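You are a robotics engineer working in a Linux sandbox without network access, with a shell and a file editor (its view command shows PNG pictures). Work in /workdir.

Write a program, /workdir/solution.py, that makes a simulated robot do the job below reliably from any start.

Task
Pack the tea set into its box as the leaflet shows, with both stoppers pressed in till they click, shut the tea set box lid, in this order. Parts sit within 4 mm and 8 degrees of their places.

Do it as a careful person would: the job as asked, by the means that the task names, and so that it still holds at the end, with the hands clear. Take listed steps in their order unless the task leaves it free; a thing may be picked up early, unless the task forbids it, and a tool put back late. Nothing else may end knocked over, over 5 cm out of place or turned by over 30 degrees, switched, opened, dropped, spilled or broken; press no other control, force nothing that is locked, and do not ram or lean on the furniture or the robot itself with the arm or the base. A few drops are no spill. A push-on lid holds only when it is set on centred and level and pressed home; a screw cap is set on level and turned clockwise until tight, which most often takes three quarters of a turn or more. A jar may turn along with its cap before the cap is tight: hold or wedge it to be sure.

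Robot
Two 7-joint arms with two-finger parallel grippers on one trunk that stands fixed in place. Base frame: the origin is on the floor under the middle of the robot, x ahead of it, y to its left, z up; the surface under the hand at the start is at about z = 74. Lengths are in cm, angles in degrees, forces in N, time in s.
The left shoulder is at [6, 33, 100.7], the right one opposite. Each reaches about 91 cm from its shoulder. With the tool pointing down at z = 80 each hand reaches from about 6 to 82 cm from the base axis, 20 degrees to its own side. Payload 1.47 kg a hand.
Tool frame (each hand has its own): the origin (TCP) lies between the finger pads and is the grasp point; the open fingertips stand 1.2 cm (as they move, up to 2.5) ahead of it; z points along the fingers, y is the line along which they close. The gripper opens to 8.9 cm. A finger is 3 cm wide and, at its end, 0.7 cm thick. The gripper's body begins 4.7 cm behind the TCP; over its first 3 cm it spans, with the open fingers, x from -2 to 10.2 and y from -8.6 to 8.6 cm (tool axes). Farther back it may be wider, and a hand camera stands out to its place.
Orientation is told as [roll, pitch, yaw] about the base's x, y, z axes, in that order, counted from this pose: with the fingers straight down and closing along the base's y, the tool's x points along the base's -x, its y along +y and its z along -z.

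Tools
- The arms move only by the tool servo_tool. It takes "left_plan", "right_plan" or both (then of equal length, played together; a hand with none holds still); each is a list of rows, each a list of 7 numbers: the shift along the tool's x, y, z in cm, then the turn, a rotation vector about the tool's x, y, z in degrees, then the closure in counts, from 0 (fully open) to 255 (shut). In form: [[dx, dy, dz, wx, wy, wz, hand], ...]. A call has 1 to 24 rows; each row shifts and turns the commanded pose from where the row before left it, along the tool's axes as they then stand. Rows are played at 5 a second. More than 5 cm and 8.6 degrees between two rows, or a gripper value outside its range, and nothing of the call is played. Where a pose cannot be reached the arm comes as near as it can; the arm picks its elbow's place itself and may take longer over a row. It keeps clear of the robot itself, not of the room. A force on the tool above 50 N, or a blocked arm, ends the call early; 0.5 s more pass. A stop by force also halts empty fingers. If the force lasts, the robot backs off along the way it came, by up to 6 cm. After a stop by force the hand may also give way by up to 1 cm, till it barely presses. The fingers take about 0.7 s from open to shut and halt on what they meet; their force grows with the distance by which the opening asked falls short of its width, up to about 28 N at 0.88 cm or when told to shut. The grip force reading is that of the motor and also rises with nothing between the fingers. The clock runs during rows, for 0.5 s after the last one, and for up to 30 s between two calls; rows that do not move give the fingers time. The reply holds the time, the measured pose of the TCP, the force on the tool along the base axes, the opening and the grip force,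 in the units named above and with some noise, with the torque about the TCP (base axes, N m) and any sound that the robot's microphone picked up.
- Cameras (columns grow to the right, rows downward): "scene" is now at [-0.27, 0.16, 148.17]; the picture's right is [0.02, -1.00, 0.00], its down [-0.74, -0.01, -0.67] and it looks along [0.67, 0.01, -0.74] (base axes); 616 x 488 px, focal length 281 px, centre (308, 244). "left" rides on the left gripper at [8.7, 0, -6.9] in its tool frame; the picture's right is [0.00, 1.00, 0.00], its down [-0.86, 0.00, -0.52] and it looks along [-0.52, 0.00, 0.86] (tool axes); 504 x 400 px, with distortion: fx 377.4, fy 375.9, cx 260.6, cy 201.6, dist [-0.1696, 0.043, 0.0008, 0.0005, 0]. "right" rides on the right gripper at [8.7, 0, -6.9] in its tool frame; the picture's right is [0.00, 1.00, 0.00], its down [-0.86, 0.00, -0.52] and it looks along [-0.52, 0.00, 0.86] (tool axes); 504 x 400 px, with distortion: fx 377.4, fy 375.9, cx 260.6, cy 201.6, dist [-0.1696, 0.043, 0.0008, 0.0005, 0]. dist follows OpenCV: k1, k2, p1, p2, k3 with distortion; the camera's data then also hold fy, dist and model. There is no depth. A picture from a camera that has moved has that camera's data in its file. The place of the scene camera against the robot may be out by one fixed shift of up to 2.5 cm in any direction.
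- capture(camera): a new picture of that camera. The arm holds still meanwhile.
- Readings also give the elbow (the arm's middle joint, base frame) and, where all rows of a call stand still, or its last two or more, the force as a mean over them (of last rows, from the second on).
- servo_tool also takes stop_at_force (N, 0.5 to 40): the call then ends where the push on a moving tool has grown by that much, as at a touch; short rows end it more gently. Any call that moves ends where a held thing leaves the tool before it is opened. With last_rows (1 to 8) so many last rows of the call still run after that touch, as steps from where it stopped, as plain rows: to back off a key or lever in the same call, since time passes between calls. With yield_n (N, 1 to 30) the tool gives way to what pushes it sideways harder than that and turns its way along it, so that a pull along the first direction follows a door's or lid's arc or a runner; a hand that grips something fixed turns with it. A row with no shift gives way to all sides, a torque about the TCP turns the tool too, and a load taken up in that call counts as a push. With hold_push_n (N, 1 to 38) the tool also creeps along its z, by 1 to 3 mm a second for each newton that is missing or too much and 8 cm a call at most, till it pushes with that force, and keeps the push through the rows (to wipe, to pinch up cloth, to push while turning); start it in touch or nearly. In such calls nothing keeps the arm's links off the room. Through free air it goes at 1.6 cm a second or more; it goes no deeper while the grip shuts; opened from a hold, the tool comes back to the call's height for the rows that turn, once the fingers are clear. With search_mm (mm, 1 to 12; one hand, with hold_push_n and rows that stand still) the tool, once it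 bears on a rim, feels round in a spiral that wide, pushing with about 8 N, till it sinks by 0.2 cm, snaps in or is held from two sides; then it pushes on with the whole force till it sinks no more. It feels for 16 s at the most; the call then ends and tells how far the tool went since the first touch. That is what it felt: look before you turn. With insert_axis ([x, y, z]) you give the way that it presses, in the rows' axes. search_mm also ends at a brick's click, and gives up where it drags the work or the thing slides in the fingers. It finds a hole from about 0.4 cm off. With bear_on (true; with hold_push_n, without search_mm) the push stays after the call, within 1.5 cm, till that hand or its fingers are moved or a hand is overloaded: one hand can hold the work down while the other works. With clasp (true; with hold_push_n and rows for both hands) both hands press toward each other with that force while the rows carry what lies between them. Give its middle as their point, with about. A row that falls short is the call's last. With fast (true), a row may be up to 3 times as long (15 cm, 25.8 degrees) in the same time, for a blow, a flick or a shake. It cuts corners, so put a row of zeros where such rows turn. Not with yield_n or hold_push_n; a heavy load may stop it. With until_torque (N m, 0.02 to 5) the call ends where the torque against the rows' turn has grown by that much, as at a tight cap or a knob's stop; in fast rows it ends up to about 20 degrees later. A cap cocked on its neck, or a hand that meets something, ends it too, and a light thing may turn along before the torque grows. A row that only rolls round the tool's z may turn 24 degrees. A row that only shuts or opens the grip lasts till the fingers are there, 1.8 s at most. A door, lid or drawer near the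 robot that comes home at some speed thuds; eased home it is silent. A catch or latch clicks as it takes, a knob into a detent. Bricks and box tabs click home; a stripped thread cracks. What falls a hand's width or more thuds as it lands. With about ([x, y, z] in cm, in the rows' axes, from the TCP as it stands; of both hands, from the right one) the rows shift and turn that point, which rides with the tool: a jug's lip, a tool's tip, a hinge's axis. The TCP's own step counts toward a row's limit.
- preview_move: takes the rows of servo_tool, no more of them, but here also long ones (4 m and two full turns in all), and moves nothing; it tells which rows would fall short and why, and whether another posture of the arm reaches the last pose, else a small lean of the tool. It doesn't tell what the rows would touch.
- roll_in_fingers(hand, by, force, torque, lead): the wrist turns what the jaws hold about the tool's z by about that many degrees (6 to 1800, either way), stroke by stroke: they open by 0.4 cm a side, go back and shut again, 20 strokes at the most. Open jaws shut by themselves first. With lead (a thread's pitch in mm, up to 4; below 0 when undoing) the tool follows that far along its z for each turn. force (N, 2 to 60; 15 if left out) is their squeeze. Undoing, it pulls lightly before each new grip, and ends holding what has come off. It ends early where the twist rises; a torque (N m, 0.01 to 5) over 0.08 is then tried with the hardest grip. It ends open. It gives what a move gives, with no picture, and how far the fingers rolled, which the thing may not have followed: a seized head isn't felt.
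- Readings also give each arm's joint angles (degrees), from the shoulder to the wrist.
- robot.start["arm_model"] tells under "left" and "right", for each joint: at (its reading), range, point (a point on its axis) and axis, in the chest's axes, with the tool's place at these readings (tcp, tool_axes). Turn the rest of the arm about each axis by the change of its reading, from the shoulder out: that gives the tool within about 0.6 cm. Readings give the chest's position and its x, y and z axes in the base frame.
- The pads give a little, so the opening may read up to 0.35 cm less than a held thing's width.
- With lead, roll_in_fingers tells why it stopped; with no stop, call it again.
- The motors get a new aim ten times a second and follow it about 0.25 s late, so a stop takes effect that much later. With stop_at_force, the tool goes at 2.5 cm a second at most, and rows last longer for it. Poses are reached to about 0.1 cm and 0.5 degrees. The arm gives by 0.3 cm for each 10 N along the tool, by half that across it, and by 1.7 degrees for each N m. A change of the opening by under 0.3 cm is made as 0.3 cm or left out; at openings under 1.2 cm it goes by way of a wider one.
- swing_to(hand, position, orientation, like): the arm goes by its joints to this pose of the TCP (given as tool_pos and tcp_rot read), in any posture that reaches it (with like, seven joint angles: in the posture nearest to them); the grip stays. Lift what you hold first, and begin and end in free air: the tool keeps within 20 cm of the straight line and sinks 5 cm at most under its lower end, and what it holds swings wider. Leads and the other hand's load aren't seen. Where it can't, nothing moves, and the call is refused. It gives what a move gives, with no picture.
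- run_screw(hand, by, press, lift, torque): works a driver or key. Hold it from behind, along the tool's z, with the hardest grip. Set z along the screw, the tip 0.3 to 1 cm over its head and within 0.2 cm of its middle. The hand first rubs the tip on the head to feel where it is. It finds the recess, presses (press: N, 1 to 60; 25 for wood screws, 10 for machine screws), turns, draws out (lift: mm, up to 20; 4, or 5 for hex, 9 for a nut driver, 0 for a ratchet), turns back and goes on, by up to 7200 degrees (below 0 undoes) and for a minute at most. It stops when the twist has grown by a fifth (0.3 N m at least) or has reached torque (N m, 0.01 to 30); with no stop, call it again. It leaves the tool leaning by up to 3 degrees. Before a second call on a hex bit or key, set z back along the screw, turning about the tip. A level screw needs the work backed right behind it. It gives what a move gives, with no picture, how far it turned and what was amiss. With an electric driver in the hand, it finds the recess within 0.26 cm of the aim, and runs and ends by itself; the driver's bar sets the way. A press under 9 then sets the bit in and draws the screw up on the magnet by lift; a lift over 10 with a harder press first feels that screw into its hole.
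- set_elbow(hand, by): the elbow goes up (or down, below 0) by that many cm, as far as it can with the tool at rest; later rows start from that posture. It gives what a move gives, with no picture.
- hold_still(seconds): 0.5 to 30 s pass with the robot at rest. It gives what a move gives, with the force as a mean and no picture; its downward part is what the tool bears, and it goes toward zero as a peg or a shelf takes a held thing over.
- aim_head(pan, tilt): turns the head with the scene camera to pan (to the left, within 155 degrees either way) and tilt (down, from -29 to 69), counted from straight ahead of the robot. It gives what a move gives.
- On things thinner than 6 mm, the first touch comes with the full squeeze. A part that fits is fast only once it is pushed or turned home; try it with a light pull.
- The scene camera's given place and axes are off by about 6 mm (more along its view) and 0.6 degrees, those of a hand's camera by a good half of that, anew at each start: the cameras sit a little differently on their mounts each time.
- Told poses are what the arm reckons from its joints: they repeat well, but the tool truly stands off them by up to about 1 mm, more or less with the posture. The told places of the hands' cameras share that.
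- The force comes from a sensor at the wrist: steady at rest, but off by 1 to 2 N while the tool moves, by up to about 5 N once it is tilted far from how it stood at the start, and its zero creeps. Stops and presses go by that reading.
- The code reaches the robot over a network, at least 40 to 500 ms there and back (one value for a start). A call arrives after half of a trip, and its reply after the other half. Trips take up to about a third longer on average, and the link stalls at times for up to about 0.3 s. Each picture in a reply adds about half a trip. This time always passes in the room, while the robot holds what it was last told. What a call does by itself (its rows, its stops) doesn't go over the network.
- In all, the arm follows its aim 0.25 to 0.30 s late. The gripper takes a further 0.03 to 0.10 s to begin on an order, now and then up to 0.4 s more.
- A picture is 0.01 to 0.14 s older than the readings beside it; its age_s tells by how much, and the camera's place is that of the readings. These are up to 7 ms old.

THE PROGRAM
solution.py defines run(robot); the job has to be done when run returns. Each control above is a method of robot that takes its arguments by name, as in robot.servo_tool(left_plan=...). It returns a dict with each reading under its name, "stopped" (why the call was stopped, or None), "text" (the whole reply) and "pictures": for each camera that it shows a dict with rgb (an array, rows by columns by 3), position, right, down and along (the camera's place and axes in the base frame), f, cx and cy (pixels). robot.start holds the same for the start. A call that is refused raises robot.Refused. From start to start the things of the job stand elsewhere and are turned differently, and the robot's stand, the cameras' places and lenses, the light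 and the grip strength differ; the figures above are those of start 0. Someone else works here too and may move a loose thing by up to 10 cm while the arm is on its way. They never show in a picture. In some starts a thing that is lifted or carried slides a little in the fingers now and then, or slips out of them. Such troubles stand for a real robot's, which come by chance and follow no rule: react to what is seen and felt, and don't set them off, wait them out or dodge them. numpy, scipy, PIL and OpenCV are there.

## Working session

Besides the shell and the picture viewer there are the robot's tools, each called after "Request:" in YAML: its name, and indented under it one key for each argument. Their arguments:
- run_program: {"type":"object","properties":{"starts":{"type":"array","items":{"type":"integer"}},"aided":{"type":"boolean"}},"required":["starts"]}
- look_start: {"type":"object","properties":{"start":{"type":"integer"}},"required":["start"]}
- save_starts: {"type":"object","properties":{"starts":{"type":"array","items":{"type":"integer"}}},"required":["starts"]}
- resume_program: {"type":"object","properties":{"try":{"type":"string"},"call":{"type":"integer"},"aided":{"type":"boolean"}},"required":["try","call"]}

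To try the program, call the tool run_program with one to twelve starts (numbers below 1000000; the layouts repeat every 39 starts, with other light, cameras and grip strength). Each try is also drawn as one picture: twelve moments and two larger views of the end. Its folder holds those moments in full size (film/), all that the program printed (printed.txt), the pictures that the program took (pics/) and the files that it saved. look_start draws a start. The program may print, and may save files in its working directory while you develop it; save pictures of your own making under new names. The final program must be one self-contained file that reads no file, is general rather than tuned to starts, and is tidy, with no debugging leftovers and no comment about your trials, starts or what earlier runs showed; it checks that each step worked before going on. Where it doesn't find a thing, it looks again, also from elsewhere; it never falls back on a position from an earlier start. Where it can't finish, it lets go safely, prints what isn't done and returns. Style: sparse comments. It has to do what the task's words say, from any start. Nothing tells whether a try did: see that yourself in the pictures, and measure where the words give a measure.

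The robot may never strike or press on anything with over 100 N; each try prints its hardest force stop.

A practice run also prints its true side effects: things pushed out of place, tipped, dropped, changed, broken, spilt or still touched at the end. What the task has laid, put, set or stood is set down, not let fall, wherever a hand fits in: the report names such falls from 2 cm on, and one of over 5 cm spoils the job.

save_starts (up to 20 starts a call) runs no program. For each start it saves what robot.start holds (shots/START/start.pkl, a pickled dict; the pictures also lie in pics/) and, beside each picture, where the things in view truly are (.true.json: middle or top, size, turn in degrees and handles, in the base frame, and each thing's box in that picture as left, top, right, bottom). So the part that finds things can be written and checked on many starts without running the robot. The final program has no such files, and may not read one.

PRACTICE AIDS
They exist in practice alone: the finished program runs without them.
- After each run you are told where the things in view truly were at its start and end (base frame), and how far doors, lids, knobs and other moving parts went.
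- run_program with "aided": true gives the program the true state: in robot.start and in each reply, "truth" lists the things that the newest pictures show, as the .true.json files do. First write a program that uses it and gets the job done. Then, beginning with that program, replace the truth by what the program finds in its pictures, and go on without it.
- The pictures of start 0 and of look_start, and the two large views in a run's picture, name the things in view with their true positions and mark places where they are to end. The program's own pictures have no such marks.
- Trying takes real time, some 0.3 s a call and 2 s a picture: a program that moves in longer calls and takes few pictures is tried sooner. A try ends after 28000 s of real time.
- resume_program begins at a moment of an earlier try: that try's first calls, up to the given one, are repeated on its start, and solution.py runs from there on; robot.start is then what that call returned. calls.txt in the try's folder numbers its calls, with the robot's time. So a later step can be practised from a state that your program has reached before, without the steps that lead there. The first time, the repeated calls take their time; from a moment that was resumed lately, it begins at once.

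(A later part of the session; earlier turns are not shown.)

```bash
cd /workdir; cat src/b_arm.py src/e_world.py
```

```text
# ---------------------------------------------------------------- the arms

CAMERA = np.array([[0, -0.856, -0.517, 8.7], [1, 0, 0, 0], [0, -0.517, 0.856, -6.9], [0, 0, 0, 1]])


def tip_ahead(opening):
    return float(np.interp(opening, [0, 1.88, 3.68, 5.4, 7.2, OPEN], [2.45, 2.52, 2.45, 2.21, 1.8, 1.21]))


def finger_balls(opening):
    """Balls (x, y, z, radius) that fill both fingers, in the tool frame."""
    y, tip = opening / 2, tip_ahead(opening)
    elbow = np.array([np.interp(opening, [0, 3.7, OPEN], [4.0, 5.6, 7.4]), tip - 7.6])
    knuckle = np.array([y + 1.2, tip - 4.7])
    balls = [(x, y + 0.35, tip - h, 0.38) for x in (-1.25, 0, 1.25) for h in (0.35, 1.3, 2.4, 3.6)]
    balls += [(x, y + 0.85, tip - h, 0.42) for x in (-0.5, 0.5) for h in (1.25, 2.2, 3.2)]
    balls += [(x, *knuckle, 1.0) for x in (-0.6, 0.6)]
    balls += [(0, *(knuckle + elbow) / 2, 1.5), (0, *elbow, 1.7)]
    return np.r_[balls, np.multiply(balls, [1, -1, 1, 1])]


BODY_BALLS = np.array([(0.2, y, -7.2, 3.1) for y in (-2.6, 0, 2.6)] +
                      [(0, y, z, 4.0) for y in (-1.4, 1.4) for z in (-10.5, -13.5)] +
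                      [(0, 0, z, 4.9) for z in (-17, -21, -25)] +
                      [(-4.6, 0, -9.3, 2.4), (-4.6, 0, -11.2, 2.4), (9.2, 0, -8.5, 2.5), (6.3, 0, -10.5, 1.6)])


class Chain:
    """Kinematics of one arm, solved for the posture with the elbow up."""

    def __init__(self, start, side):
        model = start['arm_model'][side]
        chest = frame(start['chest position'])
        chest[:3, :3] = np.transpose(start['chest axes'])
        self.rest, self.range = np.radians(model['at']), np.radians(model['range'])
        self.points = apply(chest, model['point'])
        self.axes = np.array(model['axis']) @ chest[:3, :3].T
        self.axes /= norm(self.axes)[:, None]
        self.cross = np.array([np.cross(np.eye(3), a) for a in self.axes])
        self.tcp = apply(chest, model['tcp'])
        self.tool = Rotation.from_matrix(chest[:3, :3] @ np.transpose(model['tool_axes'])).as_matrix()
        self.shoulder = self.points[0]

    def forward(self, q):
        turn = (q - self.rest)[..., None, None]
        steps = np.eye(3) + np.sin(turn) * self.cross + (1 - np.cos(turn)) * (self.cross @ self.cross)
        R, t = np.tile(np.eye(3), (len(q), 1, 1)), np.zeros((len(q), 3))
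        points, axes = np.empty((2, len(q), 7, 3))
        for i in range(7):
            points[:, i], axes[:, i] = R @ self.points[i] + t, R @ self.axes[i]
            R = R @ steps[:, i]
            t = points[:, i] - R @ self.points[i]
        return R @ self.tcp + t, R @ self.tool, points, axes

    def azimuth(self, states):
        wrist = backed_off(states, 24.7)[..., :3] - self.shoulder
        return np.degrees(np.arctan2(wrist[..., 1], np.maximum(wrist[..., 0], 3)))

    def unwound(self, states):
        """The same states, with the heading that the last joint can reach without a full turn."""
        states, azimuth = np.array(states, float), self.azimuth(states)
        states[..., 3] = azimuth + wrap(states[..., 3] - azimuth)
        return states

    def guess(self, states, T):
        upper, fore, offset = 29.77, 35.12, 7.6
        azimuth = self.azimuth(states)
        wrist = T[:, :3, 3] - 24.7 * T[:, :3, 2] - self.shoulder
        lean = np.arctan2(T[:, 0, 2] * cos(azimuth) + T[:, 1, 2] * sin(azimuth), -T[:, 2, 2])
        out, up = norm(wrist[:, :2]) - offset * np.cos(lean), wrist[:, 2] - offset * np.sin(lean)
        d = np.clip(np.hypot(out, up), 14, 64)
        q = np.zeros((len(T), 7))
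        q[:, 0] = np.radians(azimuth) * self.axes[0, 2]
        q[:, 1] = np.arctan2(out, up) - np.arccos((upper**2 + d**2 - fore**2) / (2 * upper * d)) - 0.177
        q[:, 3] = np.pi + 0.4 - np.arccos((upper**2 + fore**2 - d**2) / (2 * upper * fore))
        q[:, 5] = np.pi - lean - q[:, 1] - q[:, 3]
        q[:, 6] = np.radians(azimuth - states[:, 3]) * np.sign(self.axes[6] @ self.tool[:, 2])
        return q

    def solve(self, states):
        """Joint angles for the states, and whether each is well within the arm's range."""
        T = tool_frame(states)
        q = self.guess(states, T)
        for _ in range(10):
            tcp, R, points, axes = self.forward(q)
            error = np.c_[(T[:, :3, 3] - tcp) / 30,
                          Rotation.from_matrix(T[:, :3, :3] @ R.transpose(0, 2, 1)).as_rotvec()]
            if np.abs(error).max() < 1e-3:
                break
            J = np.concatenate([np.cross(axes, tcp[:, None] - points) / 30, axes], 2)
            J[:, 2] = 0
            step = np.linalg.solve(J @ J.transpose(0, 2, 1) + 5e-4 * np.eye(7), J @ error[..., None])[..., 0]
            q += step * np.minimum(1, 0.5 / (np.abs(step).max(1, keepdims=True) + 1e-9))
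        inside = (q > self.range[:, 0] + 0.12) & (q < self.range[:, 1] - 0.12)
        return q, (norm(error) < 0.005) & inside.all(1) & (q[:, 3] > 0.62) & (q[:, 5] > 0.2)

    def balls(self, q):
        """Balls along the upper arm, forearm and wrist."""
        points = self.forward(q)[2]
        share = np.linspace(0, 1, 8)[:, None]
        centres = np.concatenate([points[:, None, 1] + share[3:] * (points[:, None, 3] - points[:, None, 1]),
                                  points[:, None, 3] + share[1:] * (points[:, None, 5] - points[:, None, 3])], 1)
        return centres, np.full(centres.shape[1], 6.5)

    def sweep(self, a, b):
        """Joint angles and tool poses on a swing from one (joints, pose) to another."""
        count = 2 + int(norm((b[0] - a[0]) * [70, 70, 50, 55, 30, 30, 14]) / 1.5)
        share = np.linspace(0, 1, count)[:, None]
        q = a[0] + share * (b[0] - a[0])
        tcp, R = self.forward(q)[:2]
        poses = np.tile(np.eye(4), (count, 1, 1))
        poses[:, :3, :3] = R
        poses[:, :3, 3] = tcp + (1 - share) * (a[1][:3, 3] - tcp[0]) + share * (b[1][:3, 3] - tcp[-1])
        return q, poses


class Arm:
    def __init__(self, robot, side):
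        self.robot, self.side, self.reading = robot, side, robot.start
        self.chain = Chain(robot.start, side)
        self.home = np.array([28, 48 * SIDES[side], 112, 10 * SIDES[side], 10.0])
        self.aimed, self.opening, self.load, self.trail = self.pose, OPEN, None, []
        self.sounds = ''
        self.eye, self.balance, self.wide_view = np.zeros(6), np.zeros(2), None

    def read(self, name):
        return np.array(self.reading[f'{self.side}_{name}'], float)

    @property
    def pose(self):
        T = frame(self.read('tool_pos'))
        T[:3, :3] = Rotation.from_euler('xyz', self.read('tcp_rot'), degrees=True).as_matrix() @ DOWN
        return T

    @property
    def state(self):
        T = self.pose
        return self.chain.unwound([*T[:3, 3], bearing(T[:2, 1]) + 90, np.degrees(np.arctan2(T[2, 0], -T[2, 2]))])

    @property
    def posture(self):
        return np.radians(self.read('joint angles')), self.pose

    def wrench(self, about):
        """The force on the tool, and its torque about a point in N cm."""
        force = self.read('wrist_force')
        return np.array([force, 100 * self.read('moment') + np.cross(self.pose[:3, 3] - about, force)])

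    def posture_at(self, state):
        return self.chain.solve(state[None])[0][0], tool_frame(state)

    def balls(self, posture):
        """The room that the arm takes up."""
        links, radii = self.chain.balls(posture[0][None])
        hand = np.r_[BODY_BALLS, [(0, y, -2, 4) for y in (-2.5, 2.5)]]
        return np.r_[np.c_[links[0], radii + 1.5], np.c_[apply(posture[1], hand[:, :3]), hand[:, 3] + 1.5]]

    def swing(self, posture):
        """Move by the joints, or in rows along the same path. Gives the reason if the move was stopped."""
        joints, T = posture
        self.trail.append(self.state)
        try:
            self.reading = self.robot.swing_to(
                hand=self.side, position=T[:3, 3].tolist(), like=np.degrees(joints).tolist(),
                orientation=Rotation.from_matrix(T[:3, :3] @ DOWN).as_euler('xyz', degrees=True).tolist())
        except self.robot.Refused:
            return self.follow(np.r_[self.chain.sweep(self.posture, posture)[1][1:], [T]])
        self.aimed = self.pose if self.reading['stopped'] else T
        return self.reading['stopped']

    def play(self, rows, **options):
        closure = float(np.clip(255 * (1 - self.opening / OPEN), 0, 255))
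        plan = [[*map(float, row), closure] for row in rows]
        self.reading = self.robot.servo_tool(**{f'{self.side}_plan': plan}, **options)
        self.sounds += ''.join(line for line in self.reading['text'].splitlines() if line.startswith('heard'))
        if self.reading['stopped']:
            self.aimed = self.pose
        return self.reading['stopped']

    def follow(self, poses, **options):
        """Move through the poses. Gives the reason if the move was stopped."""
        for first in range(0, len(poses), 23):
            rows = []
            for goal in poses[first:first + 23]:
                row = twist(inverse(self.aimed) @ goal)
                rows.append(row / max(1, norm(row[:3]) / 4.9, norm(row[3:]) / 8.5))
                self.aimed = self.aimed @ frame(rows[-1][:3], rows[-1][3:])
            if stopped := self.play(rows + [np.zeros(6)], **options):
                return stopped
            if norm(twist(inverse(self.aimed) @ self.pose) * [1, 1, 1, 0.2, 0.2, 0.2]) > 0.6:
                self.aimed = self.pose
        return None

    def line(self, goal, step=1.0, **options):
        return self.follow(tool_frame(between(self.state, self.chain.unwound(goal), step, 4)), **options)

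    def align(self, goal):
        """Come to rest exactly at the goal."""
        for _ in range(2):
            if stopped := self.line(goal):
                return stopped
            if norm(twist(inverse(self.aimed) @ self.pose) * [1, 1, 1, 0.1, 0.1, 0.1]) < 0.13:
                break
            self.play(np.zeros((1, 6)))
            self.aimed = self.pose
        return None

    def grip(self, opening):
        if abs(opening - self.opening) > 0.01:
            self.opening = opening
            self.play(np.zeros((1, 6)))

    def holds_load(self):
        return self.load is not None and self.read('opening') > max(self.load.kind.width - 0.75, 0.5)

    def look(self):
        view = View(self.robot.capture(camera=self.side)['pictures'][self.side], self.balance)
        view.mount(self.eye)
        balls = finger_balls(float(self.read('opening')))
        view.cover_balls(apply(self.pose, balls[:, :3]), balls[:, 3] + 0.15)
        return view


# ---------------------------------------------------------------- what is known of the table

class World:
    SHAPE = (100, 150)
    CORNER = np.array([15, -75])

    def __init__(self):
        self.box, self.angle, self.parts = frame(), LID_OPEN, []
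        self.standing, self.room = [], []
        self.in_doubt, self.checked = False, False      # whether the head has to look at the box, or just has
        self.mirages = []       # (kind, place) where the fingers found nothing
        self.cells = grid(*map(np.arange, self.SHAPE), [TABLE]) + [*self.CORNER, 0]
        self.seen = np.zeros(len(self.cells))
        self.bare = np.zeros(len(self.cells), bool)
        self.clutter = np.full(self.SHAPE, 99.0)

    def furnish(self, scene):
        self.front, self.left = find_table(scene, self.box)
        back = self.front + TABLE_DEPTH
        self.leaflet = find_leaflet(scene, self.box, back)
        # The strip beyond the leaflet, where other leaflets stand, is kept clear as well.
        along = (-22, 90) if self.leaflet[1, 3] < self.box[1, 3] else (-90, 22)
        self.standing = [cuboid(self.leaflet @ frame(LEAFLET[0] * [0, 1, 0], (-30, 0, 0)), along, (-0.7, 20), (0, 31.5))]
        self.room = [cuboid(frame(), (self.front, back), (-150, self.left), (0, TABLE)),
                     cuboid(frame(), (back - 1, 200), (-200, 200), (0, 250))]

    def solids(self):
        return box_solids(self.box, self.angle) + self.standing

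    def on_table(self, points, margin=0.0):
        """Whether points lie on the open table, off the box and the leaflet."""
        local, behind = apply(inverse(self.box), points), apply(inverse(self.leaflet), points)
        return ((points[..., 0] > self.front + margin) & (points[..., 0] < self.front + TABLE_DEPTH - 4)
                & (points[..., 1] < self.left - margin) & (points[..., 1] > self.box[1, 3] - 62)
                & ((np.abs(local[..., 0]) > HALF_X + margin) | (np.abs(local[..., 1]) > HALF_Y + margin))
                & ((np.abs(behind[..., 0]) > 21) | (behind[..., 1] < -9 - margin)))

    def loose(self, kind=None):
        return [part for part in self.parts if part.seat is None and kind in (None, part.kind)]

    def filling(self, seat):
        return next((part for part in self.parts if part.seat is seat), None)

    def empty_seats(self):
        return [seat for seat in SEATS if not self.filling(seat)]

    def ready_for(self, seat):
        return all(empty.kind is not seat.host for empty in self.empty_seats())

    def missing(self):
        return Counter(seat.kind for seat in SEATS) - Counter(part.kind for part in self.parts if part.sure)

    def seat_pose(self, seat):
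        host = next((s for s in SEATS if s.kind is seat.host), None)
        return (self.seat_pose(host) if host else self.box) @ frame(seat.at)

    def set_box(self, box):
        for part in self.parts:
            if part.seat:
                part.pose = box @ inverse(self.box) @ part.pose
        self.box = box

    def gaps(self, centres, radii, others, ignore=None):
        """For each set of balls, its least distance from anything in the room."""
        rim = [cuboid(self.box, x, y, (0, RIM)) for x, y in (
            ((-HALF_X, HALF_X), (-HALF_Y, 0.4 - HALF_Y)), ((-HALF_X, 0.4 - HALF_X), (-HALF_Y, HALF_Y)),
            ((HALF_X - 0.4, HALF_X), (-HALF_Y, HALF_Y)))]
        foam = cuboid(self.box, (-HALF_X, HALF_X), (-HALF_Y, HALF_Y), (0, FOAM))
        gap = np.full(centres.shape[:-1], np.inf)
        for planes in self.solids()[1:] + self.room + rim + [foam]:
            d = np.maximum(centres @ planes[:, :3].T - planes[:, 3], 0)
            gap = np.minimum(gap, np.einsum('...i,...i', d, d))
        gap = np.sqrt(gap)
        low = centres[..., 2] - radii < TABLE + 15
        points = centres[low]
        index = np.clip((points[:, :2] - self.CORNER).round().astype(int), 0, np.subtract(self.SHAPE, 1))
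        near = np.hypot(self.clutter[tuple(index.T)], np.maximum(points[:, 2] - TABLE - 4.6, 0))
        for part in self.parts:
            for x, r, _, top in part.kind.columns if part is not ignore else ():
                d = points - apply(part.pose, (x, 0, top))
                near = np.minimum(near, np.hypot(np.maximum(np.hypot(d[:, 0], d[:, 1]) - r, 0), np.maximum(d[:, 2], 0)))
        gap[low] = np.minimum(gap[low], near)
        lower, upper = centres.min((0, 1)), centres.max((0, 1))
        for ball in others[norm(others[:, :3] - np.clip(others[:, :3], lower, upper)) < others[:, 3] + 10]:
            d = centres - ball[:3]
            gap = np.minimum(gap, np.sqrt(np.einsum('...i,...i', d, d)) - ball[3])
        return (gap - radii).min(-1)

    def in_view(self, view, cells):
        """Whether a part at each of these places would show well."""
        shown = view.depth(cells) < 48
        for offset in circle(2.2, 1.5, 4):
            shown[shown] = view.shows(cells[shown] + offset)
        return shown

    def note(self, view):
        """Enter what a picture shows: the parts on the table, and where it is bare."""
        guesses = [(kind, pose) for kind, pose in blobs(view) if self.on_table(pose[:3, 3]) and view.depth(pose[:3, 3]) < 50]
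        guesses += [(part.kind, part.pose) for part in self.loose() if self.on_table(part.at) and self.in_view(view, part.at[None])[0]]
        sightings = [one for one in judge(view, guesses) if self.on_table(one.pose[:3, 3], 0.5)
                     and all(kind is not one.kind or norm(at - one.pose[:3, 3]) > 1.5 for kind, at in self.mirages)]
        found = []
        for group in detect(view, sightings):
            best = group[0]
            part = min((p for p in self.loose() if p not in found), key=lambda p: norm(p.at - best.pose[:3, 3]), default=None)
            if part is None or norm(part.at - best.pose[:3, 3]) > 2.5:
                if (best.shown < 0.85 and best.score < 0.7) or (best.score < 0.6 and not self.missing()[best.kind]):
                    continue
                part = Part(best.kind, best.pose)
                self.parts.append(part)
            self.update(part, view, group)
            found.append(part)
        self.seen += self.in_view(view, self.cells)
        for part in self.loose():
            if part not in found and self.on_table(part.at) and self.in_view(view, part.at[None])[0]:
                part.trust -= 0.25
                gone = view.scale(part.at) > 0.4 * part.weight and likeness(view, part.kind, part.pose)[0] < 0.12
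                if gone or part.trust < 0:
                    self.forget(part, 14 if part.sure else 0)
        self.bare |= view.shows(self.cells) & (norm(view.sample(view.project(self.cells))[:, :2]) < 0.09)
        for part in self.loose():
            for x, r, _, top in part.kind.columns:
                self.bare |= norm(self.cells - apply(part.pose, (x, 0, 0))) < r + 1.5 + 0.5 * top
        taken = ndimage.binary_opening((self.on_table(self.cells, 1.5) & ~self.bare).reshape(self.SHAPE), np.ones((3, 3)))
        taken[0, 0] = True
        self.clutter = np.maximum(ndimage.distance_transform_edt(~taken) - 1, 0)

    def update(self, part, view, sightings):
        weight = max(one.shown for one in sightings)**2 * float(view.scale(part.at))
        for one in sightings:
            part.votes[one.kind] = part.votes.get(one.kind, 0) + one.score * weight**2
        kind = max(part.votes, key=part.votes.get)
        pose, score = next(((one.pose, one.score) for one in sightings if one.kind is kind), (None, 0))
        if pose is None:
            part.trust -= 0.25
            return
        if kind is not part.kind or norm(pose[:3, 3] - part.at) > 1.0:
            part.kind, part.trust, part.weight, part.turn_weight = kind, 0, 0, 0
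        part.trust = min(part.trust + score - 0.3, 1.5)
        if weight > 0.8 * part.weight:
            part.pose, part.weight = frame(pose[:3, 3], yaw_of(pose if kind is SCOOP else part.pose)), weight
        if len(kind.marks):
            turned, clarity = turn_of(view, kind, pose)
            if clarity * weight > part.turn_weight:
                part.pose, part.turn_weight = frame(part.at, yaw_of(turned)), clarity * weight

    def forget(self, part, radius):
        """The part is not where it was: the table around has to be looked at again."""
        if part in self.parts:
            self.parts.remove(part)
        self.seen[norm((self.cells - part.at)[:, :2]) < radius] = 0

    def free_spots(self, part):
        """Places on the table with room for the part, the roomiest and nearest first."""
        free = self.bare & self.on_table(self.cells, 1) & (self.seen >= 1)
        for other in self.parts:
            for x, r, _, _ in other.kind.columns if other is not part else ():
                free &= norm((self.cells - apply(other.pose, (x, 0, 0)))[:, :2]) > r
        local = apply(inverse(self.box), self.cells)
        free &= (np.abs(local[:, 0]) > HALF_X + 3) | (local[:, 1] < -HALF_Y - 3) | (local[:, 1] > 30)
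        room = ndimage.distance_transform_edt(free.reshape(self.SHAPE)).ravel() - part.kind.extent
        cost = 0.25 * np.maximum(self.cells[:, 0] - 55, 0) + 0.03 * norm(self.cells - part.at) - np.minimum(room, 4)
        spots = []
        for i in np.flatnonzero(room > 1.5)[np.argsort(cost[room > 1.5])]:
            if len(spots) < 14 and all(norm(self.cells[i] - spot) > 9 for spot in spots):
                spots.append(self.cells[i])
        return spots
```

```bash
cd /workdir; cat src/c_vision.py src/d_scene.py
```

```text
# ---------------------------------------------------------------- seeing

class View:
    """One picture with its camera. tone holds two tints and the log of the brightness."""

    def __init__(self, picture, balance=(0, 0)):
        self.told = frame(picture['position'])
        self.told[:3, :3] = Rotation.from_matrix(
            np.transpose([picture['right'], picture['down'], picture['along']])).as_matrix()
        self.pose = self.told
        self.focal = np.array([picture['f'], picture.get('fy', picture['f'])])
        self.centre = np.array([picture['cx'], picture['cy']]) - 0.5
        self.dist = np.array(picture.get('dist', np.zeros(5)), float)
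        rgb = cv2.GaussianBlur(picture['rgb'].astype(np.float32), (0, 0), 0.8) + 10
        red, green, blue = np.log(rgb).transpose(2, 0, 1)
        self.tone = np.dstack([green - red - balance[0], green - blue - balance[1],
                               np.log(rgb.mean(2))]).astype(np.float32)
        self.size = np.array(red.shape[::-1])
        self.covered = np.zeros(red.shape, np.float32)
        self.solids = []

    def mount(self, eye):
        self.pose = self.told @ frame(eye[:3], eye[3:6])

    def but(self, **changes):
        other = copy.copy(self)
        other.__dict__.update(changes)
        return other

    @property
    def position(self):
        return self.pose[:3, 3]

    def depth(self, points):
        return (points - self.position) @ self.pose[:3, 2]

    def scale(self, points):
        return self.focal[0] / np.maximum(self.depth(points), 1)

    def project(self, points):
        local = (points - self.position) @ self.pose[:3, :3]
        xy = local[..., :2] / np.maximum(local[..., 2:], 0.5)
        r2 = np.minimum((xy**2).sum(-1, keepdims=True), 2)
        k1, k2, p1, p2, k3 = self.dist
        skew = 2 * xy.prod(-1, keepdims=True) * [p1, p2] + (r2 + 2 * xy**2) * [p2, p1]
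        return (xy * (1 + r2 * (k1 + r2 * (k2 + r2 * k3))) + skew) * self.focal + self.centre

    def point_at(self, pixels, z):
        xy = (np.reshape(pixels, (-1, 1, 2)) - self.centre) / self.focal
        xy = cv2.undistortPoints(xy, np.eye(3), self.dist)[:, 0]
        rays = np.c_[xy, np.ones(len(xy))] @ self.pose[:3, :3].T
        return self.position + rays * (z - self.position[2]) / np.minimum(rays[:, 2:], -0.05)

    def sample(self, pixels, image=None, outside=np.nan):
        image = self.tone if image is None else image
        flat = np.ascontiguousarray(pixels, np.float32).reshape(-1, 2)
        rows = np.resize(flat, (len(flat) // 256 + 1, 256, 2)).astype(np.float32)
        values = cv2.remap(image, rows, None, cv2.INTER_LINEAR, borderValue=(outside,) * 4)
        return values.reshape((-1,) + image.shape[2:])[:len(flat)].reshape(pixels.shape[:-1] + image.shape[2:])

    def cover_balls(self, centres, radii):
        near = self.depth(centres) > radii + 0.5
        for pixel, r in zip(self.project(centres[near]), radii[near] * self.scale(centres[near])):
            cv2.circle(self.covered, tuple(pixel.astype(int).tolist()), int(r), 1, -1)

    def paint(self, points, image, value=1, grow=0):
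        if self.depth(points).min() > 1:
            hull = cv2.convexHull(self.project(points).round().astype(np.int32))
            cv2.fillConvexPoly(image, hull, value)
            if grow:
                cv2.polylines(image, [hull], True, value, 2 * grow)

    def shows(self, points):
        return (self.sample(self.project(points), self.covered, 1) < 0.5) & in_sight(self.position, points, self.solids)


def in_sight(eye, points, solids):
    clear = np.ones(points.shape[:-1], bool)
    for planes in solids:
        start = points @ planes[:, :3].T - planes[:, 3]
        end = eye @ planes[:, :3].T - planes[:, 3]
        share = start / (start - end + 1e-9)
        enter = np.where(start > 0, np.where(end > 0, 2, share), 0).max(-1)
        leave = np.where(end > 0, share, 1).min(-1)
        clear &= enter >= leave
    return clear


def step_size(difference):
    return norm(difference * [2.5, 2.0, 1.0])


def silhouette(view, kind, pose, n=56):
    """Edge samples of the part's outline as this view sees it, in the part's frame."""
    pixels = view.project(apply(pose, kind.cloud))
    hull = cv2.convexHull(pixels.astype(np.float32), clockwise=True, returnPoints=False)[:, 0]
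    hull = np.r_[hull, hull[0]]
    run = np.r_[0, np.cumsum(norm(np.diff(pixels[hull], axis=0)))]
    at = (np.arange(n) + 0.5) * run[-1] / n
    i = np.searchsorted(run, at) - 1
    a, b = kind.cloud[hull[i]], kind.cloud[hull[i + 1]]
    points = a + (b - a) * ((at - run[i]) / (run[i + 1] - run[i]))[:, None]
    real = norm(points[:, :2]) < np.interp(points[:, 2], kind.z, kind.r) + 0.05 if kind.round else (
        np.hypot(points[:, 1], points[:, 2] - 1.5) > 1.4)
    return np.stack([points, (b - a) / norm(b - a)[:, None]], 1)[real]


def on_screen(view, edges, pose):
    """Pixels and outward normals of edge samples, for one pose or a stack of them."""
    pixels = view.project(apply(pose, edges[:, 0]))
    along = view.project(apply(pose, edges[:, 0] + 0.01 * edges[:, 1])) - pixels
    return pixels, along[..., ::-1] * [-1, 1] / (norm(along)[..., None] + 1e-9)


def contrast(view, pixels, normals, reach):
    return np.nan_to_num(step_size(view.sample(pixels - reach * normals) - view.sample(pixels + reach * normals)))


def find_edges(view, edges, pose, span, brighter_outside=False):
    """For each sample, where within span cm of it the picture has a step."""
    points = apply(pose, edges[:, 0])
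    pixels, normals = on_screen(view, edges, pose)
    reach = max(2.0, span * float(np.median(view.scale(points))))
    offsets = np.arange(-np.ceil(2 * reach) - 3, np.ceil(2 * reach) + 4) / 2
    lines = view.sample(pixels[:, None] + normals[:, None] * offsets[:, None])
    change = lines[:, 4:] - lines[:, :-4]
    strength = np.nan_to_num(change[..., 2] if brighter_outside else step_size(change))
    offsets = offsets[2:-2]
    peak = (strength[:, 1:-1] >= strength[:, 2:]) & (strength[:, 1:-1] > strength[:, :-2])
    merit = peak * np.minimum(strength[:, 1:-1], 0.3) * np.exp(-0.7 * (offsets[1:-1] / reach)**2)
    best, rows = merit.argmax(1) + 1, np.arange(len(edges))
    before, top, after = (strength[rows, best + k] for k in (-1, 0, 1))
    offset = offsets[best] + 0.25 * (before - after) / np.minimum(before - 2 * top + after, -1e-6)
    shown = view.shows(points)
    found = shown & (merit.max(1) > 0) & (top > 0.04)
    return edges[found, 0], (pixels + normals * offset[:, None])[found], normals[found], shown.sum()


def misfit(view, pose, found):
    points, pixels, normals, _ = found
    return ((view.project(apply(pose, points)) - pixels) * normals).sum(1)


def adjust(residuals, x, spread, softness):
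    """Robust least squares; spread tells how far each unknown is expected to be from zero."""
    free = np.flatnonzero(spread)
    for _ in range(3):
        r = residuals(x)
        J = np.transpose([(residuals(x + 0.01 * np.eye(len(x))[i]) - r) / 0.01 for i in free])
        weighted = J.T / (1 + (r / softness)**2) / softness**2 / 4
        prior = np.asarray(spread, float)[free]**-2
        x = x.copy()
        x[free] -= np.linalg.solve(weighted @ J + np.diag(prior), weighted @ r + prior * x[free])
    return x


def fit(view, edges_at, pose, spread, spans, brighter_outside=False, axes=None):
    """Move a pose onto the picture's edges. Gives the pose and the share of edges that agree.

    spread holds three shifts and three turns, in the frame of the given axes or that of the pose.
    """
    basis = pose if axes is None else axes
    offset = inverse(basis) @ pose

    def shift(x):
        return basis @ frame(x[:3], x[3:]) @ offset

    x = np.zeros(6)
    for span in spans:
        found = find_edges(view, edges_at(shift(x)), shift(x), span, brighter_outside)
        if len(found[0]) < 8:
            return pose, 0.0
        softness = max(0.5, 0.25 * span * float(view.scale(shift(x)[:3, 3])))
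        x = adjust(lambda y: misfit(view, shift(y), found), x, spread, softness)
    tolerance = max(0.9, 0.07 * float(view.scale(shift(x)[:3, 3])))
    return shift(x), float((np.abs(misfit(view, shift(x), found)) < tolerance).sum() / max(found[3], 16))


def marks_of(view, kind, pose):
    """Edge samples that show how the part is turned, without those that this view hides."""
    eye, edges = apply(inverse(pose), view.position), [kind.marks]
    if kind is PITCHER:
        toward = eye - kind.marks[:, 0]
        return kind.marks[(np.cross(kind.marks[:, 1], UP) * toward).sum(1) < 0.12 * norm(toward)]
    if not kind.tubes:
        return kind.marks
    for tube, side in itertools.product(kind.tubes, (1, -1)):
        out = np.cross(np.gradient(tube[:, :3], axis=0), eye - tube[:, :3])
        edges.append(outline(tube[:, :3] + side * tube[:, 3:] * out / norm(out)[:, None], closed=False))
    edges = np.concatenate(edges)
    rays = edges[:, None, 0] + np.linspace(0, 8, 17)[:, None] * (eye - edges[:, None, 0]) / norm(eye)
    return edges[(norm(rays[..., :2]) > np.interp(rays[..., 2], kind.z, kind.r, 0, 0)).all(1)]


def fit_part(view, kind, pose, spread, spans, marks=False, axes=None):
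    def edges_at(T):
        return np.r_[silhouette(view, kind, T), kind.inner, marks_of(view, kind, T) if marks else NO_EDGES]
    return fit(view, edges_at, pose, spread, spans, axes=axes)


def crispness(view, pixels, normals, reach, full=0.1):
    """From 0 to 1, how much more the picture changes across each edge sample than along it."""
    across, along = (contrast(view, pixels, d, reach) for d in (normals, normals[..., ::-1] * [-1, 1]))
    return np.clip((across - along) / full, 0, 1)


def turn_of(view, kind, pose):
    """The pose turned so that the part's marks lie on edges, and how clear a match that is."""
    turns, reach = np.arange(0, kind.period, 2.0), max(1.2, 0.08 * float(view.scale(pose[:3, 3])))

    def match(turned):
        marks = marks_of(view, kind, turned)
        pixels, normals = on_screen(view, marks, turned)
        shown = view.shows(apply(turned, marks[:, 0]))
        if kind is POT_LID:
            around = np.sort(view.sample(pixels + 1.5 * reach * normals)[:, 2])
            return np.nan_to_num(around[1] - view.sample(pixels.mean(0))[2]) * shown.all()
        return (crispness(view, pixels, normals, reach, 0.2) - 0.15) @ shown / 30

    score = ndimage.gaussian_filter1d([match(pose @ frame(turn=a)) for a in turns], 1, mode='wrap')
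    best = score.argmax()
    rival = score[np.abs(wrap(turns - turns[best], kind.period)) > 20].max()
    pose = fit_part(view, kind, pose @ frame(turn=turns[best]), (0.1, 0.1, 0.05, 1, 1, 3), (0.15, 0.1), True)[0]
    return pose, float(score[best] - rival)


def coloured(tone, colour, table):
    """Which samples have this colour, given the brightness of the table around them."""
    measures = bearing(tone) % 360, norm(tone[..., :2]), tone[..., 2] - table
    return np.any([np.all([(low <= value) & (value < high) for value, (low, high) in zip(measures, ranges)], 0)
                   for ranges in COLOURS[colour]], 0)


def likeness(view, kind, pose):
    """How much the picture looks like this kind at this pose, and the share of its outline in view."""
    edges = silhouette(view, kind, pose)
    pixels, normals = on_screen(view, edges, pose)
    shown = view.shows(apply(pose, edges[:, 0]))
    if shown.sum() < 12:
        return 0.0, 0.0
    pixels, normals, scale = pixels[shown], normals[shown], float(view.scale(pose[:3, 3]))

    def crisp(pixels, normals):
        return crispness(view, pixels, normals, max(1.5, 0.08 * scale)).mean()

    def around(*distances):
        return np.nan_to_num(view.sample(pixels[:, None] + normals[:, None] * np.c_[list(distances)] * scale), nan=4.0)

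    inside, outside = around(-0.2, -0.4, -0.6), around(max(0.3, 3.5 / scale))
    table = np.percentile(around(1.0, 1.5)[..., 2], 65)
    heart = view.sample(view.project(apply(pose, circle(*kind.heart[:2], 16))))
    runs_on = coloured(outside, kind.colour, inside[..., 2].mean() + 0.4 if kind.colour == 'black' else table)
    sharp = crisp(pixels, normals)
    signs = np.array([sharp, crisp(*on_screen(view, kind.inner, pose)) if kind.rings else sharp,
                      coloured(inside, kind.colour, table).mean(), 1 - runs_on.mean(),
                      (norm(outside[..., :2]) < 0.1).mean(), coloured(heart, kind.heart[2], table).mean()])
    return float(np.prod((0.1 + 0.9 * signs)**[0.75, 0.15, 0.3, 0.6, 0.25, 0.35])), shown.mean()


def blobs(view):
    """(kind, pose) for each patch of colour that could be a part on the table."""
    tone = cv2.GaussianBlur(view.tone, (0, 0), 1.2)
    scale = float(view.scale(view.point_at(view.centre, TABLE)[0]))
    shrink = max(1.0, scale / 2)
    small = cv2.resize(np.clip(40 * tone[..., 2], 0, 255).astype(np.uint8), None, fx=1 / shrink, fy=1 / shrink)
    table = cv2.resize(cv2.medianBlur(small, 29), tuple(view.size.tolist())) / 40
    found = []
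    for colour in dict.fromkeys(kind.patch[0] for kind in KINDS):
        mask = coloured(tone, colour, table) & (view.covered == 0)
        mask = cv2.morphologyEx(mask.astype(np.uint8), cv2.MORPH_OPEN, np.ones((3, 3)))
        mask = cv2.morphologyEx(mask, cv2.MORPH_CLOSE, np.ones((int(0.4 * scale) | 1,) * 2))
        holes, count = ndimage.label(mask == 0)
        mask[(np.bincount(holes.ravel(), minlength=count + 1) < 22 * scale**2)[holes]] = 1
        depth = cv2.GaussianBlur(cv2.distanceTransform(np.pad(mask, 1), cv2.DIST_L2, 5)[1:-1, 1:-1], (0, 0), 1.5)
        peaks = np.argwhere((depth == ndimage.maximum_filter(depth, int(2 * scale))) & (depth > 0.5 * scale)
                            & (depth < 6 * scale))
        labels, taken = ndimage.label(mask)[0], []
        for row, column in sorted(peaks.tolist(), key=lambda p: -depth[p[0], p[1]]):
            point, turn = view.point_at([column, row], TABLE + 1.8)[0], 0.0
            if colour == 'bamboo':
                patch = view.point_at(np.argwhere(labels == labels[row, column])[::5, ::-1], TABLE + 1)
                if len(patch) < 5 or norm(np.ptp(patch, axis=0)) > 18:
                    continue
                point, turn = patch.mean(0), bearing(np.linalg.eigh(np.cov(patch[:, :2].T))[1][:, 1])
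            if view.shows(point[None])[0] and all(norm(point - other) > 2.0 for other in taken):
                taken.append(point)
                found += [(kind, frame([*view.point_at(view.project(point), TABLE + kind.patch[1])[0, :2], TABLE], turn))
                          for kind in KINDS if kind.patch[0] == colour]
    return found


def search(view, edges, pose, reach, width, turns=(0,), brighter_outside=False):
    """The pose on a grid around the given one whose edges lie on the strongest steps."""
    shifts = np.arange(-reach, reach + 1e-6, 1.2 * width)
    poses = pose @ np.array([frame((x, y, 0), a) for x, y, a in grid(shifts, shifts, turns)])
    pixels, normals = on_screen(view, edges[view.shows(apply(pose, edges[:, 0]))], poses)
    normals = normals * max(2.0, width * float(view.scale(pose[:3, 3])))
    change = view.sample(pixels + normals) - view.sample(pixels - normals)
    score = np.clip(np.nan_to_num(change[..., 2] if brighter_outside else step_size(change)), -0.1, 0.3)
    return poses[score.sum(1).argmax()]


@dataclass
class Sighting:
    kind: Kind
    pose: np.ndarray
    score: float
    shown: float


def judge(view, guesses):
    """Sightings for those of the guesses (kind, pose on the table) that the picture bears out."""
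    sightings = []
    for kind, pose in guesses:
        pose = search(view, np.r_[silhouette(view, kind, pose, 32), kind.inner[::2]], pose, 1.3, 0.16,
                      (0,) if kind.round else (-5, 0, 5))
        if likeness(view, kind, pose)[0] > 0.15:
            pose, agree = fit_part(view, kind, pose, (1, 1, 0, 0, 0, 0 if kind.round else 10), (0.3, 0.2, 0.15))
            score, shown = likeness(view, kind, pose)
            score *= np.sqrt(agree) * min(1, shown / 0.7) * FAINT.get(kind, 1)
            if shown > 0.55 and score > 0.3:
                sightings.append(Sighting(kind, pose, score, shown))
    return sightings


def detect(view, sightings):
    """The sightings in one list for each thing, the likeliest first."""
    groups, taken = [], np.zeros(view.covered.shape, np.uint8)
    for one in sorted(sightings, key=lambda s: -s.score - 0.12 * s.kind.radius - 0.3 * (s.kind is BLACK_CADDY and s.score > 0.48)):
        rivals = [group for group in groups
                  if norm((group[0].pose - one.pose)[:2, 3]) < 0.85 * (group[0].kind.radius + one.kind.radius)]
        points = apply(one.pose, one.kind.cloud)
        if rivals:
            if all(other.kind is not one.kind for other in rivals[0]) and one.kind.colour == rivals[0][0].kind.colour:
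                rivals[0].append(one)
        elif one.score > 0.42 and view.sample(view.project(points), taken, 0).mean() < 0.5:
            groups.append([one])
            view.paint(points, taken)
    return groups


def foam_edges(view, box):
    """The pockets and the foam's border, which a wall hides where the camera looks over it."""
    walls = WALL_EDGES.copy()
    toward = apply(inverse(box), view.position) - walls[:, 0]
    walls[(toward * np.cross(walls[:, 1], UP)).sum(1) < 0, 0, 2] = RIM
    return np.r_[BOX_EDGES, walls]


def find_pockets(view, box, reach):
    """The box's pose from the pockets in its foam, and the share of their edges that agree."""
    box = search(view, BOX_EDGES[::3], box, reach, 0.35, (-2, 0, 2) if reach > 2 else (0,), True)
    return fit(view, lambda _: BOX_EDGES, box, (1, 1, 0.6, 0, 0, 2), (0.8, 0.4, 0.2), True)


def follow_box(view, box):
    """The pose of a box that may have been nudged, and the share of its edges that agree."""
    def settle(start):
        return fit(view, lambda T: foam_edges(view, T), start, (0.3, 0.3, 0.05, 0, 0, 0.3), (0.5, 0.25, 0.12), True)

    here = settle(box)
    if here[1] > 0.7:
        return here
    there = settle(search(view, foam_edges(view, box)[::2], box, 3.2, 0.3, range(-9, 10, 3), True))
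    there = settle(search(view, foam_edges(view, there[0]), there[0], 0.4, 0.15, range(-2, 3), True))
    return there if there[1] > max(here[1] + 0.15, 0.6) else here


def fit_mount(views, boxes):
    """How the camera sits on its hand, and the box's pose, from where several views have the box."""
    found = [find_edges(view, BOX_EDGES, box, 0.15, True) for view, box in zip(views, boxes)]
    start = frame([*boxes[-1][:2, 3], TABLE], yaw_of(boxes[-1]))

    def placed(x):
        for view in views:
            view.mount(x)
        return start @ frame((x[6], x[7], 0), x[8])

    def residuals(x):
        box = placed(x)
        return np.concatenate([misfit(view, box, edges) for view, edges in zip(views, found)])

    x = np.zeros(9)
    for softness in (30, 5, 1, 0.6):
        x = adjust(residuals, x, np.array([0.3, 0.3, 0.6, 0.3, 0.3, 0.3, 2, 2, 2]) * max(1, softness / 2), softness)
    return x[:6], placed(x)


# ---------------------------------------------------------------- the scene from the head

def box_solids(box, angle):
    """What of the box blocks the view."""
    lid, length, wall = lid_frame(box, angle), 2 * HALF_Y, 0.45
    across, deep = (-HALF_X, HALF_X), (0, LID_DEPTH)
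    return [cuboid(box, across, (-HALF_Y, HALF_Y), (0, FOAM - 0.7)),
            cuboid(lid, across, (0, length), (LID_DEPTH - wall, LID_DEPTH)),
            cuboid(lid, across, (0, wall), deep), cuboid(lid, across, (length - wall, length), deep),
            cuboid(lid, (-HALF_X, wall - HALF_X), (0, length), deep),
            cuboid(lid, (HALF_X - wall, HALF_X), (0, length), deep)]


def box_corners(box, angle):
    return (apply(box, grid((-HALF_X, HALF_X), (-HALF_Y, HALF_Y), (0, RIM))),
            apply(lid_frame(box, angle), grid((-HALF_X, HALF_X), (0, 2 * HALF_Y), (0, LID_DEPTH))))


def box_coloured(view):
    tone = view.tone
    return ((tone[..., 0] < -0.45) | (tone[..., 1] > 0.5)) & (tone[..., 2] > 3.4)


def box_drawn(view, box, angle):
    drawn = np.zeros(view.covered.shape, np.uint8)
    for corners in box_corners(box, angle):
        view.paint(corners, drawn)
    return drawn > 0


def find_box(view, near=None):
    """The box's pose and lid's angle that best cover the picture's red and yellow, and how well they do."""
    labels, count = ndimage.label(ndimage.binary_opening(ndimage.binary_fill_holes(box_coloured(view)), iterations=2))
    if near is None:
        yellow, red = (np.bincount(labels[where], minlength=count + 2)[1:]
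                       for where in (view.tone[..., 1] > 0.6, view.tone[..., 0] < -0.6))
        mask = labels == np.minimum(10 * yellow, red).argmax() + 1
    else:
        pieces = np.isin(labels, labels[box_drawn(view, near, 0) & (labels > 0)])
        mask = ndimage.binary_fill_holes(ndimage.binary_closing(pieces, iterations=16))
    if not mask.any():
        return frame(), LID_OPEN, 0.0

    def mismatch(x, angle):
        drawn = box_drawn(view, frame((x[0], x[1], TABLE), x[2]), angle)
        return -np.count_nonzero(mask & drawn) / np.count_nonzero(mask | drawn)

    def settle(seed, angle):
        options = dict(initial_simplex=seed + np.diag([4, 4, 12, 0])[:, :3], xatol=0.1, fatol=0.002)
        result = minimize(mismatch, seed, angle, method='Nelder-Mead', options=options)
        return frame((*result.x[:2], TABLE), result.x[2]), angle, -result.fun

    if near is None:
        x, y, _ = view.point_at(np.argwhere(mask).mean(0)[::-1], TABLE + 8)[0]
        fits = [settle((x + 7 * sin(a), y - 7 * cos(a), a), LID_OPEN) for a in range(0, 360, 30)]
    else:
        fits = [settle((*near[:2, 3], yaw_of(near)), angle) for angle in (0, LID_POISED, LID_OPEN)]
    return max(fits, key=lambda found: found[2])


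def find_table(view, box):
    """Where the table ends toward the robot and on the left."""
    def darkening(points, columns):
        light = np.median(view.sample(view.project(points), outside=0)[:, 2].reshape(-1, columns), 1)
        return ((light[:-4] - light[4:]) * (light[4:] > 0)).argmax() + 2

    xs, ys = np.arange(box[0, 3] - 10, 12, -0.5), np.arange(box[1, 3] + 22, box[1, 3] + 65, 0.5)
    front = xs[darkening(grid(xs, np.linspace(-40, 35, 40), [TABLE]), 40)]
    return front, ys[darkening(grid(ys, front + np.linspace(2, 25, 20), [TABLE])[:, [1, 0, 2]], 20)]


def find_leaflet(view, box, back):
    """The leaflet that stands along the table's back: with its y toward the wall."""
    edges = outline(LEAFLET, 2)
    best = np.array([back - 13, box[1, 3], -90])
    for steps in ((np.arange(-5, 4.1), np.arange(-62, 63), (-3, 0, 3)), [np.arange(-1.5, 1.6, 0.5)] * 3):
        options = best + grid(*steps)
        poses = np.array([frame((x, y, TABLE), a) for x, y, a in options])
        pixels, normals = on_screen(view, edges, poses)
        inside, outside = view.sample(pixels - 1.5 * normals), view.sample(pixels + 1.5 * normals)
        step = np.clip(inside[..., 2] - outside[..., 2], -0.05, 0.2) * (norm(inside[..., :2]) < 0.15)
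        step[(norm(inside[..., :2]) > 0.4) | (norm(outside[..., :2]) > 0.4)] = 0.03
        best = options[np.nan_to_num(step).mean(1).argmax()]
    return frame((*best[:2], TABLE), best[2])
```

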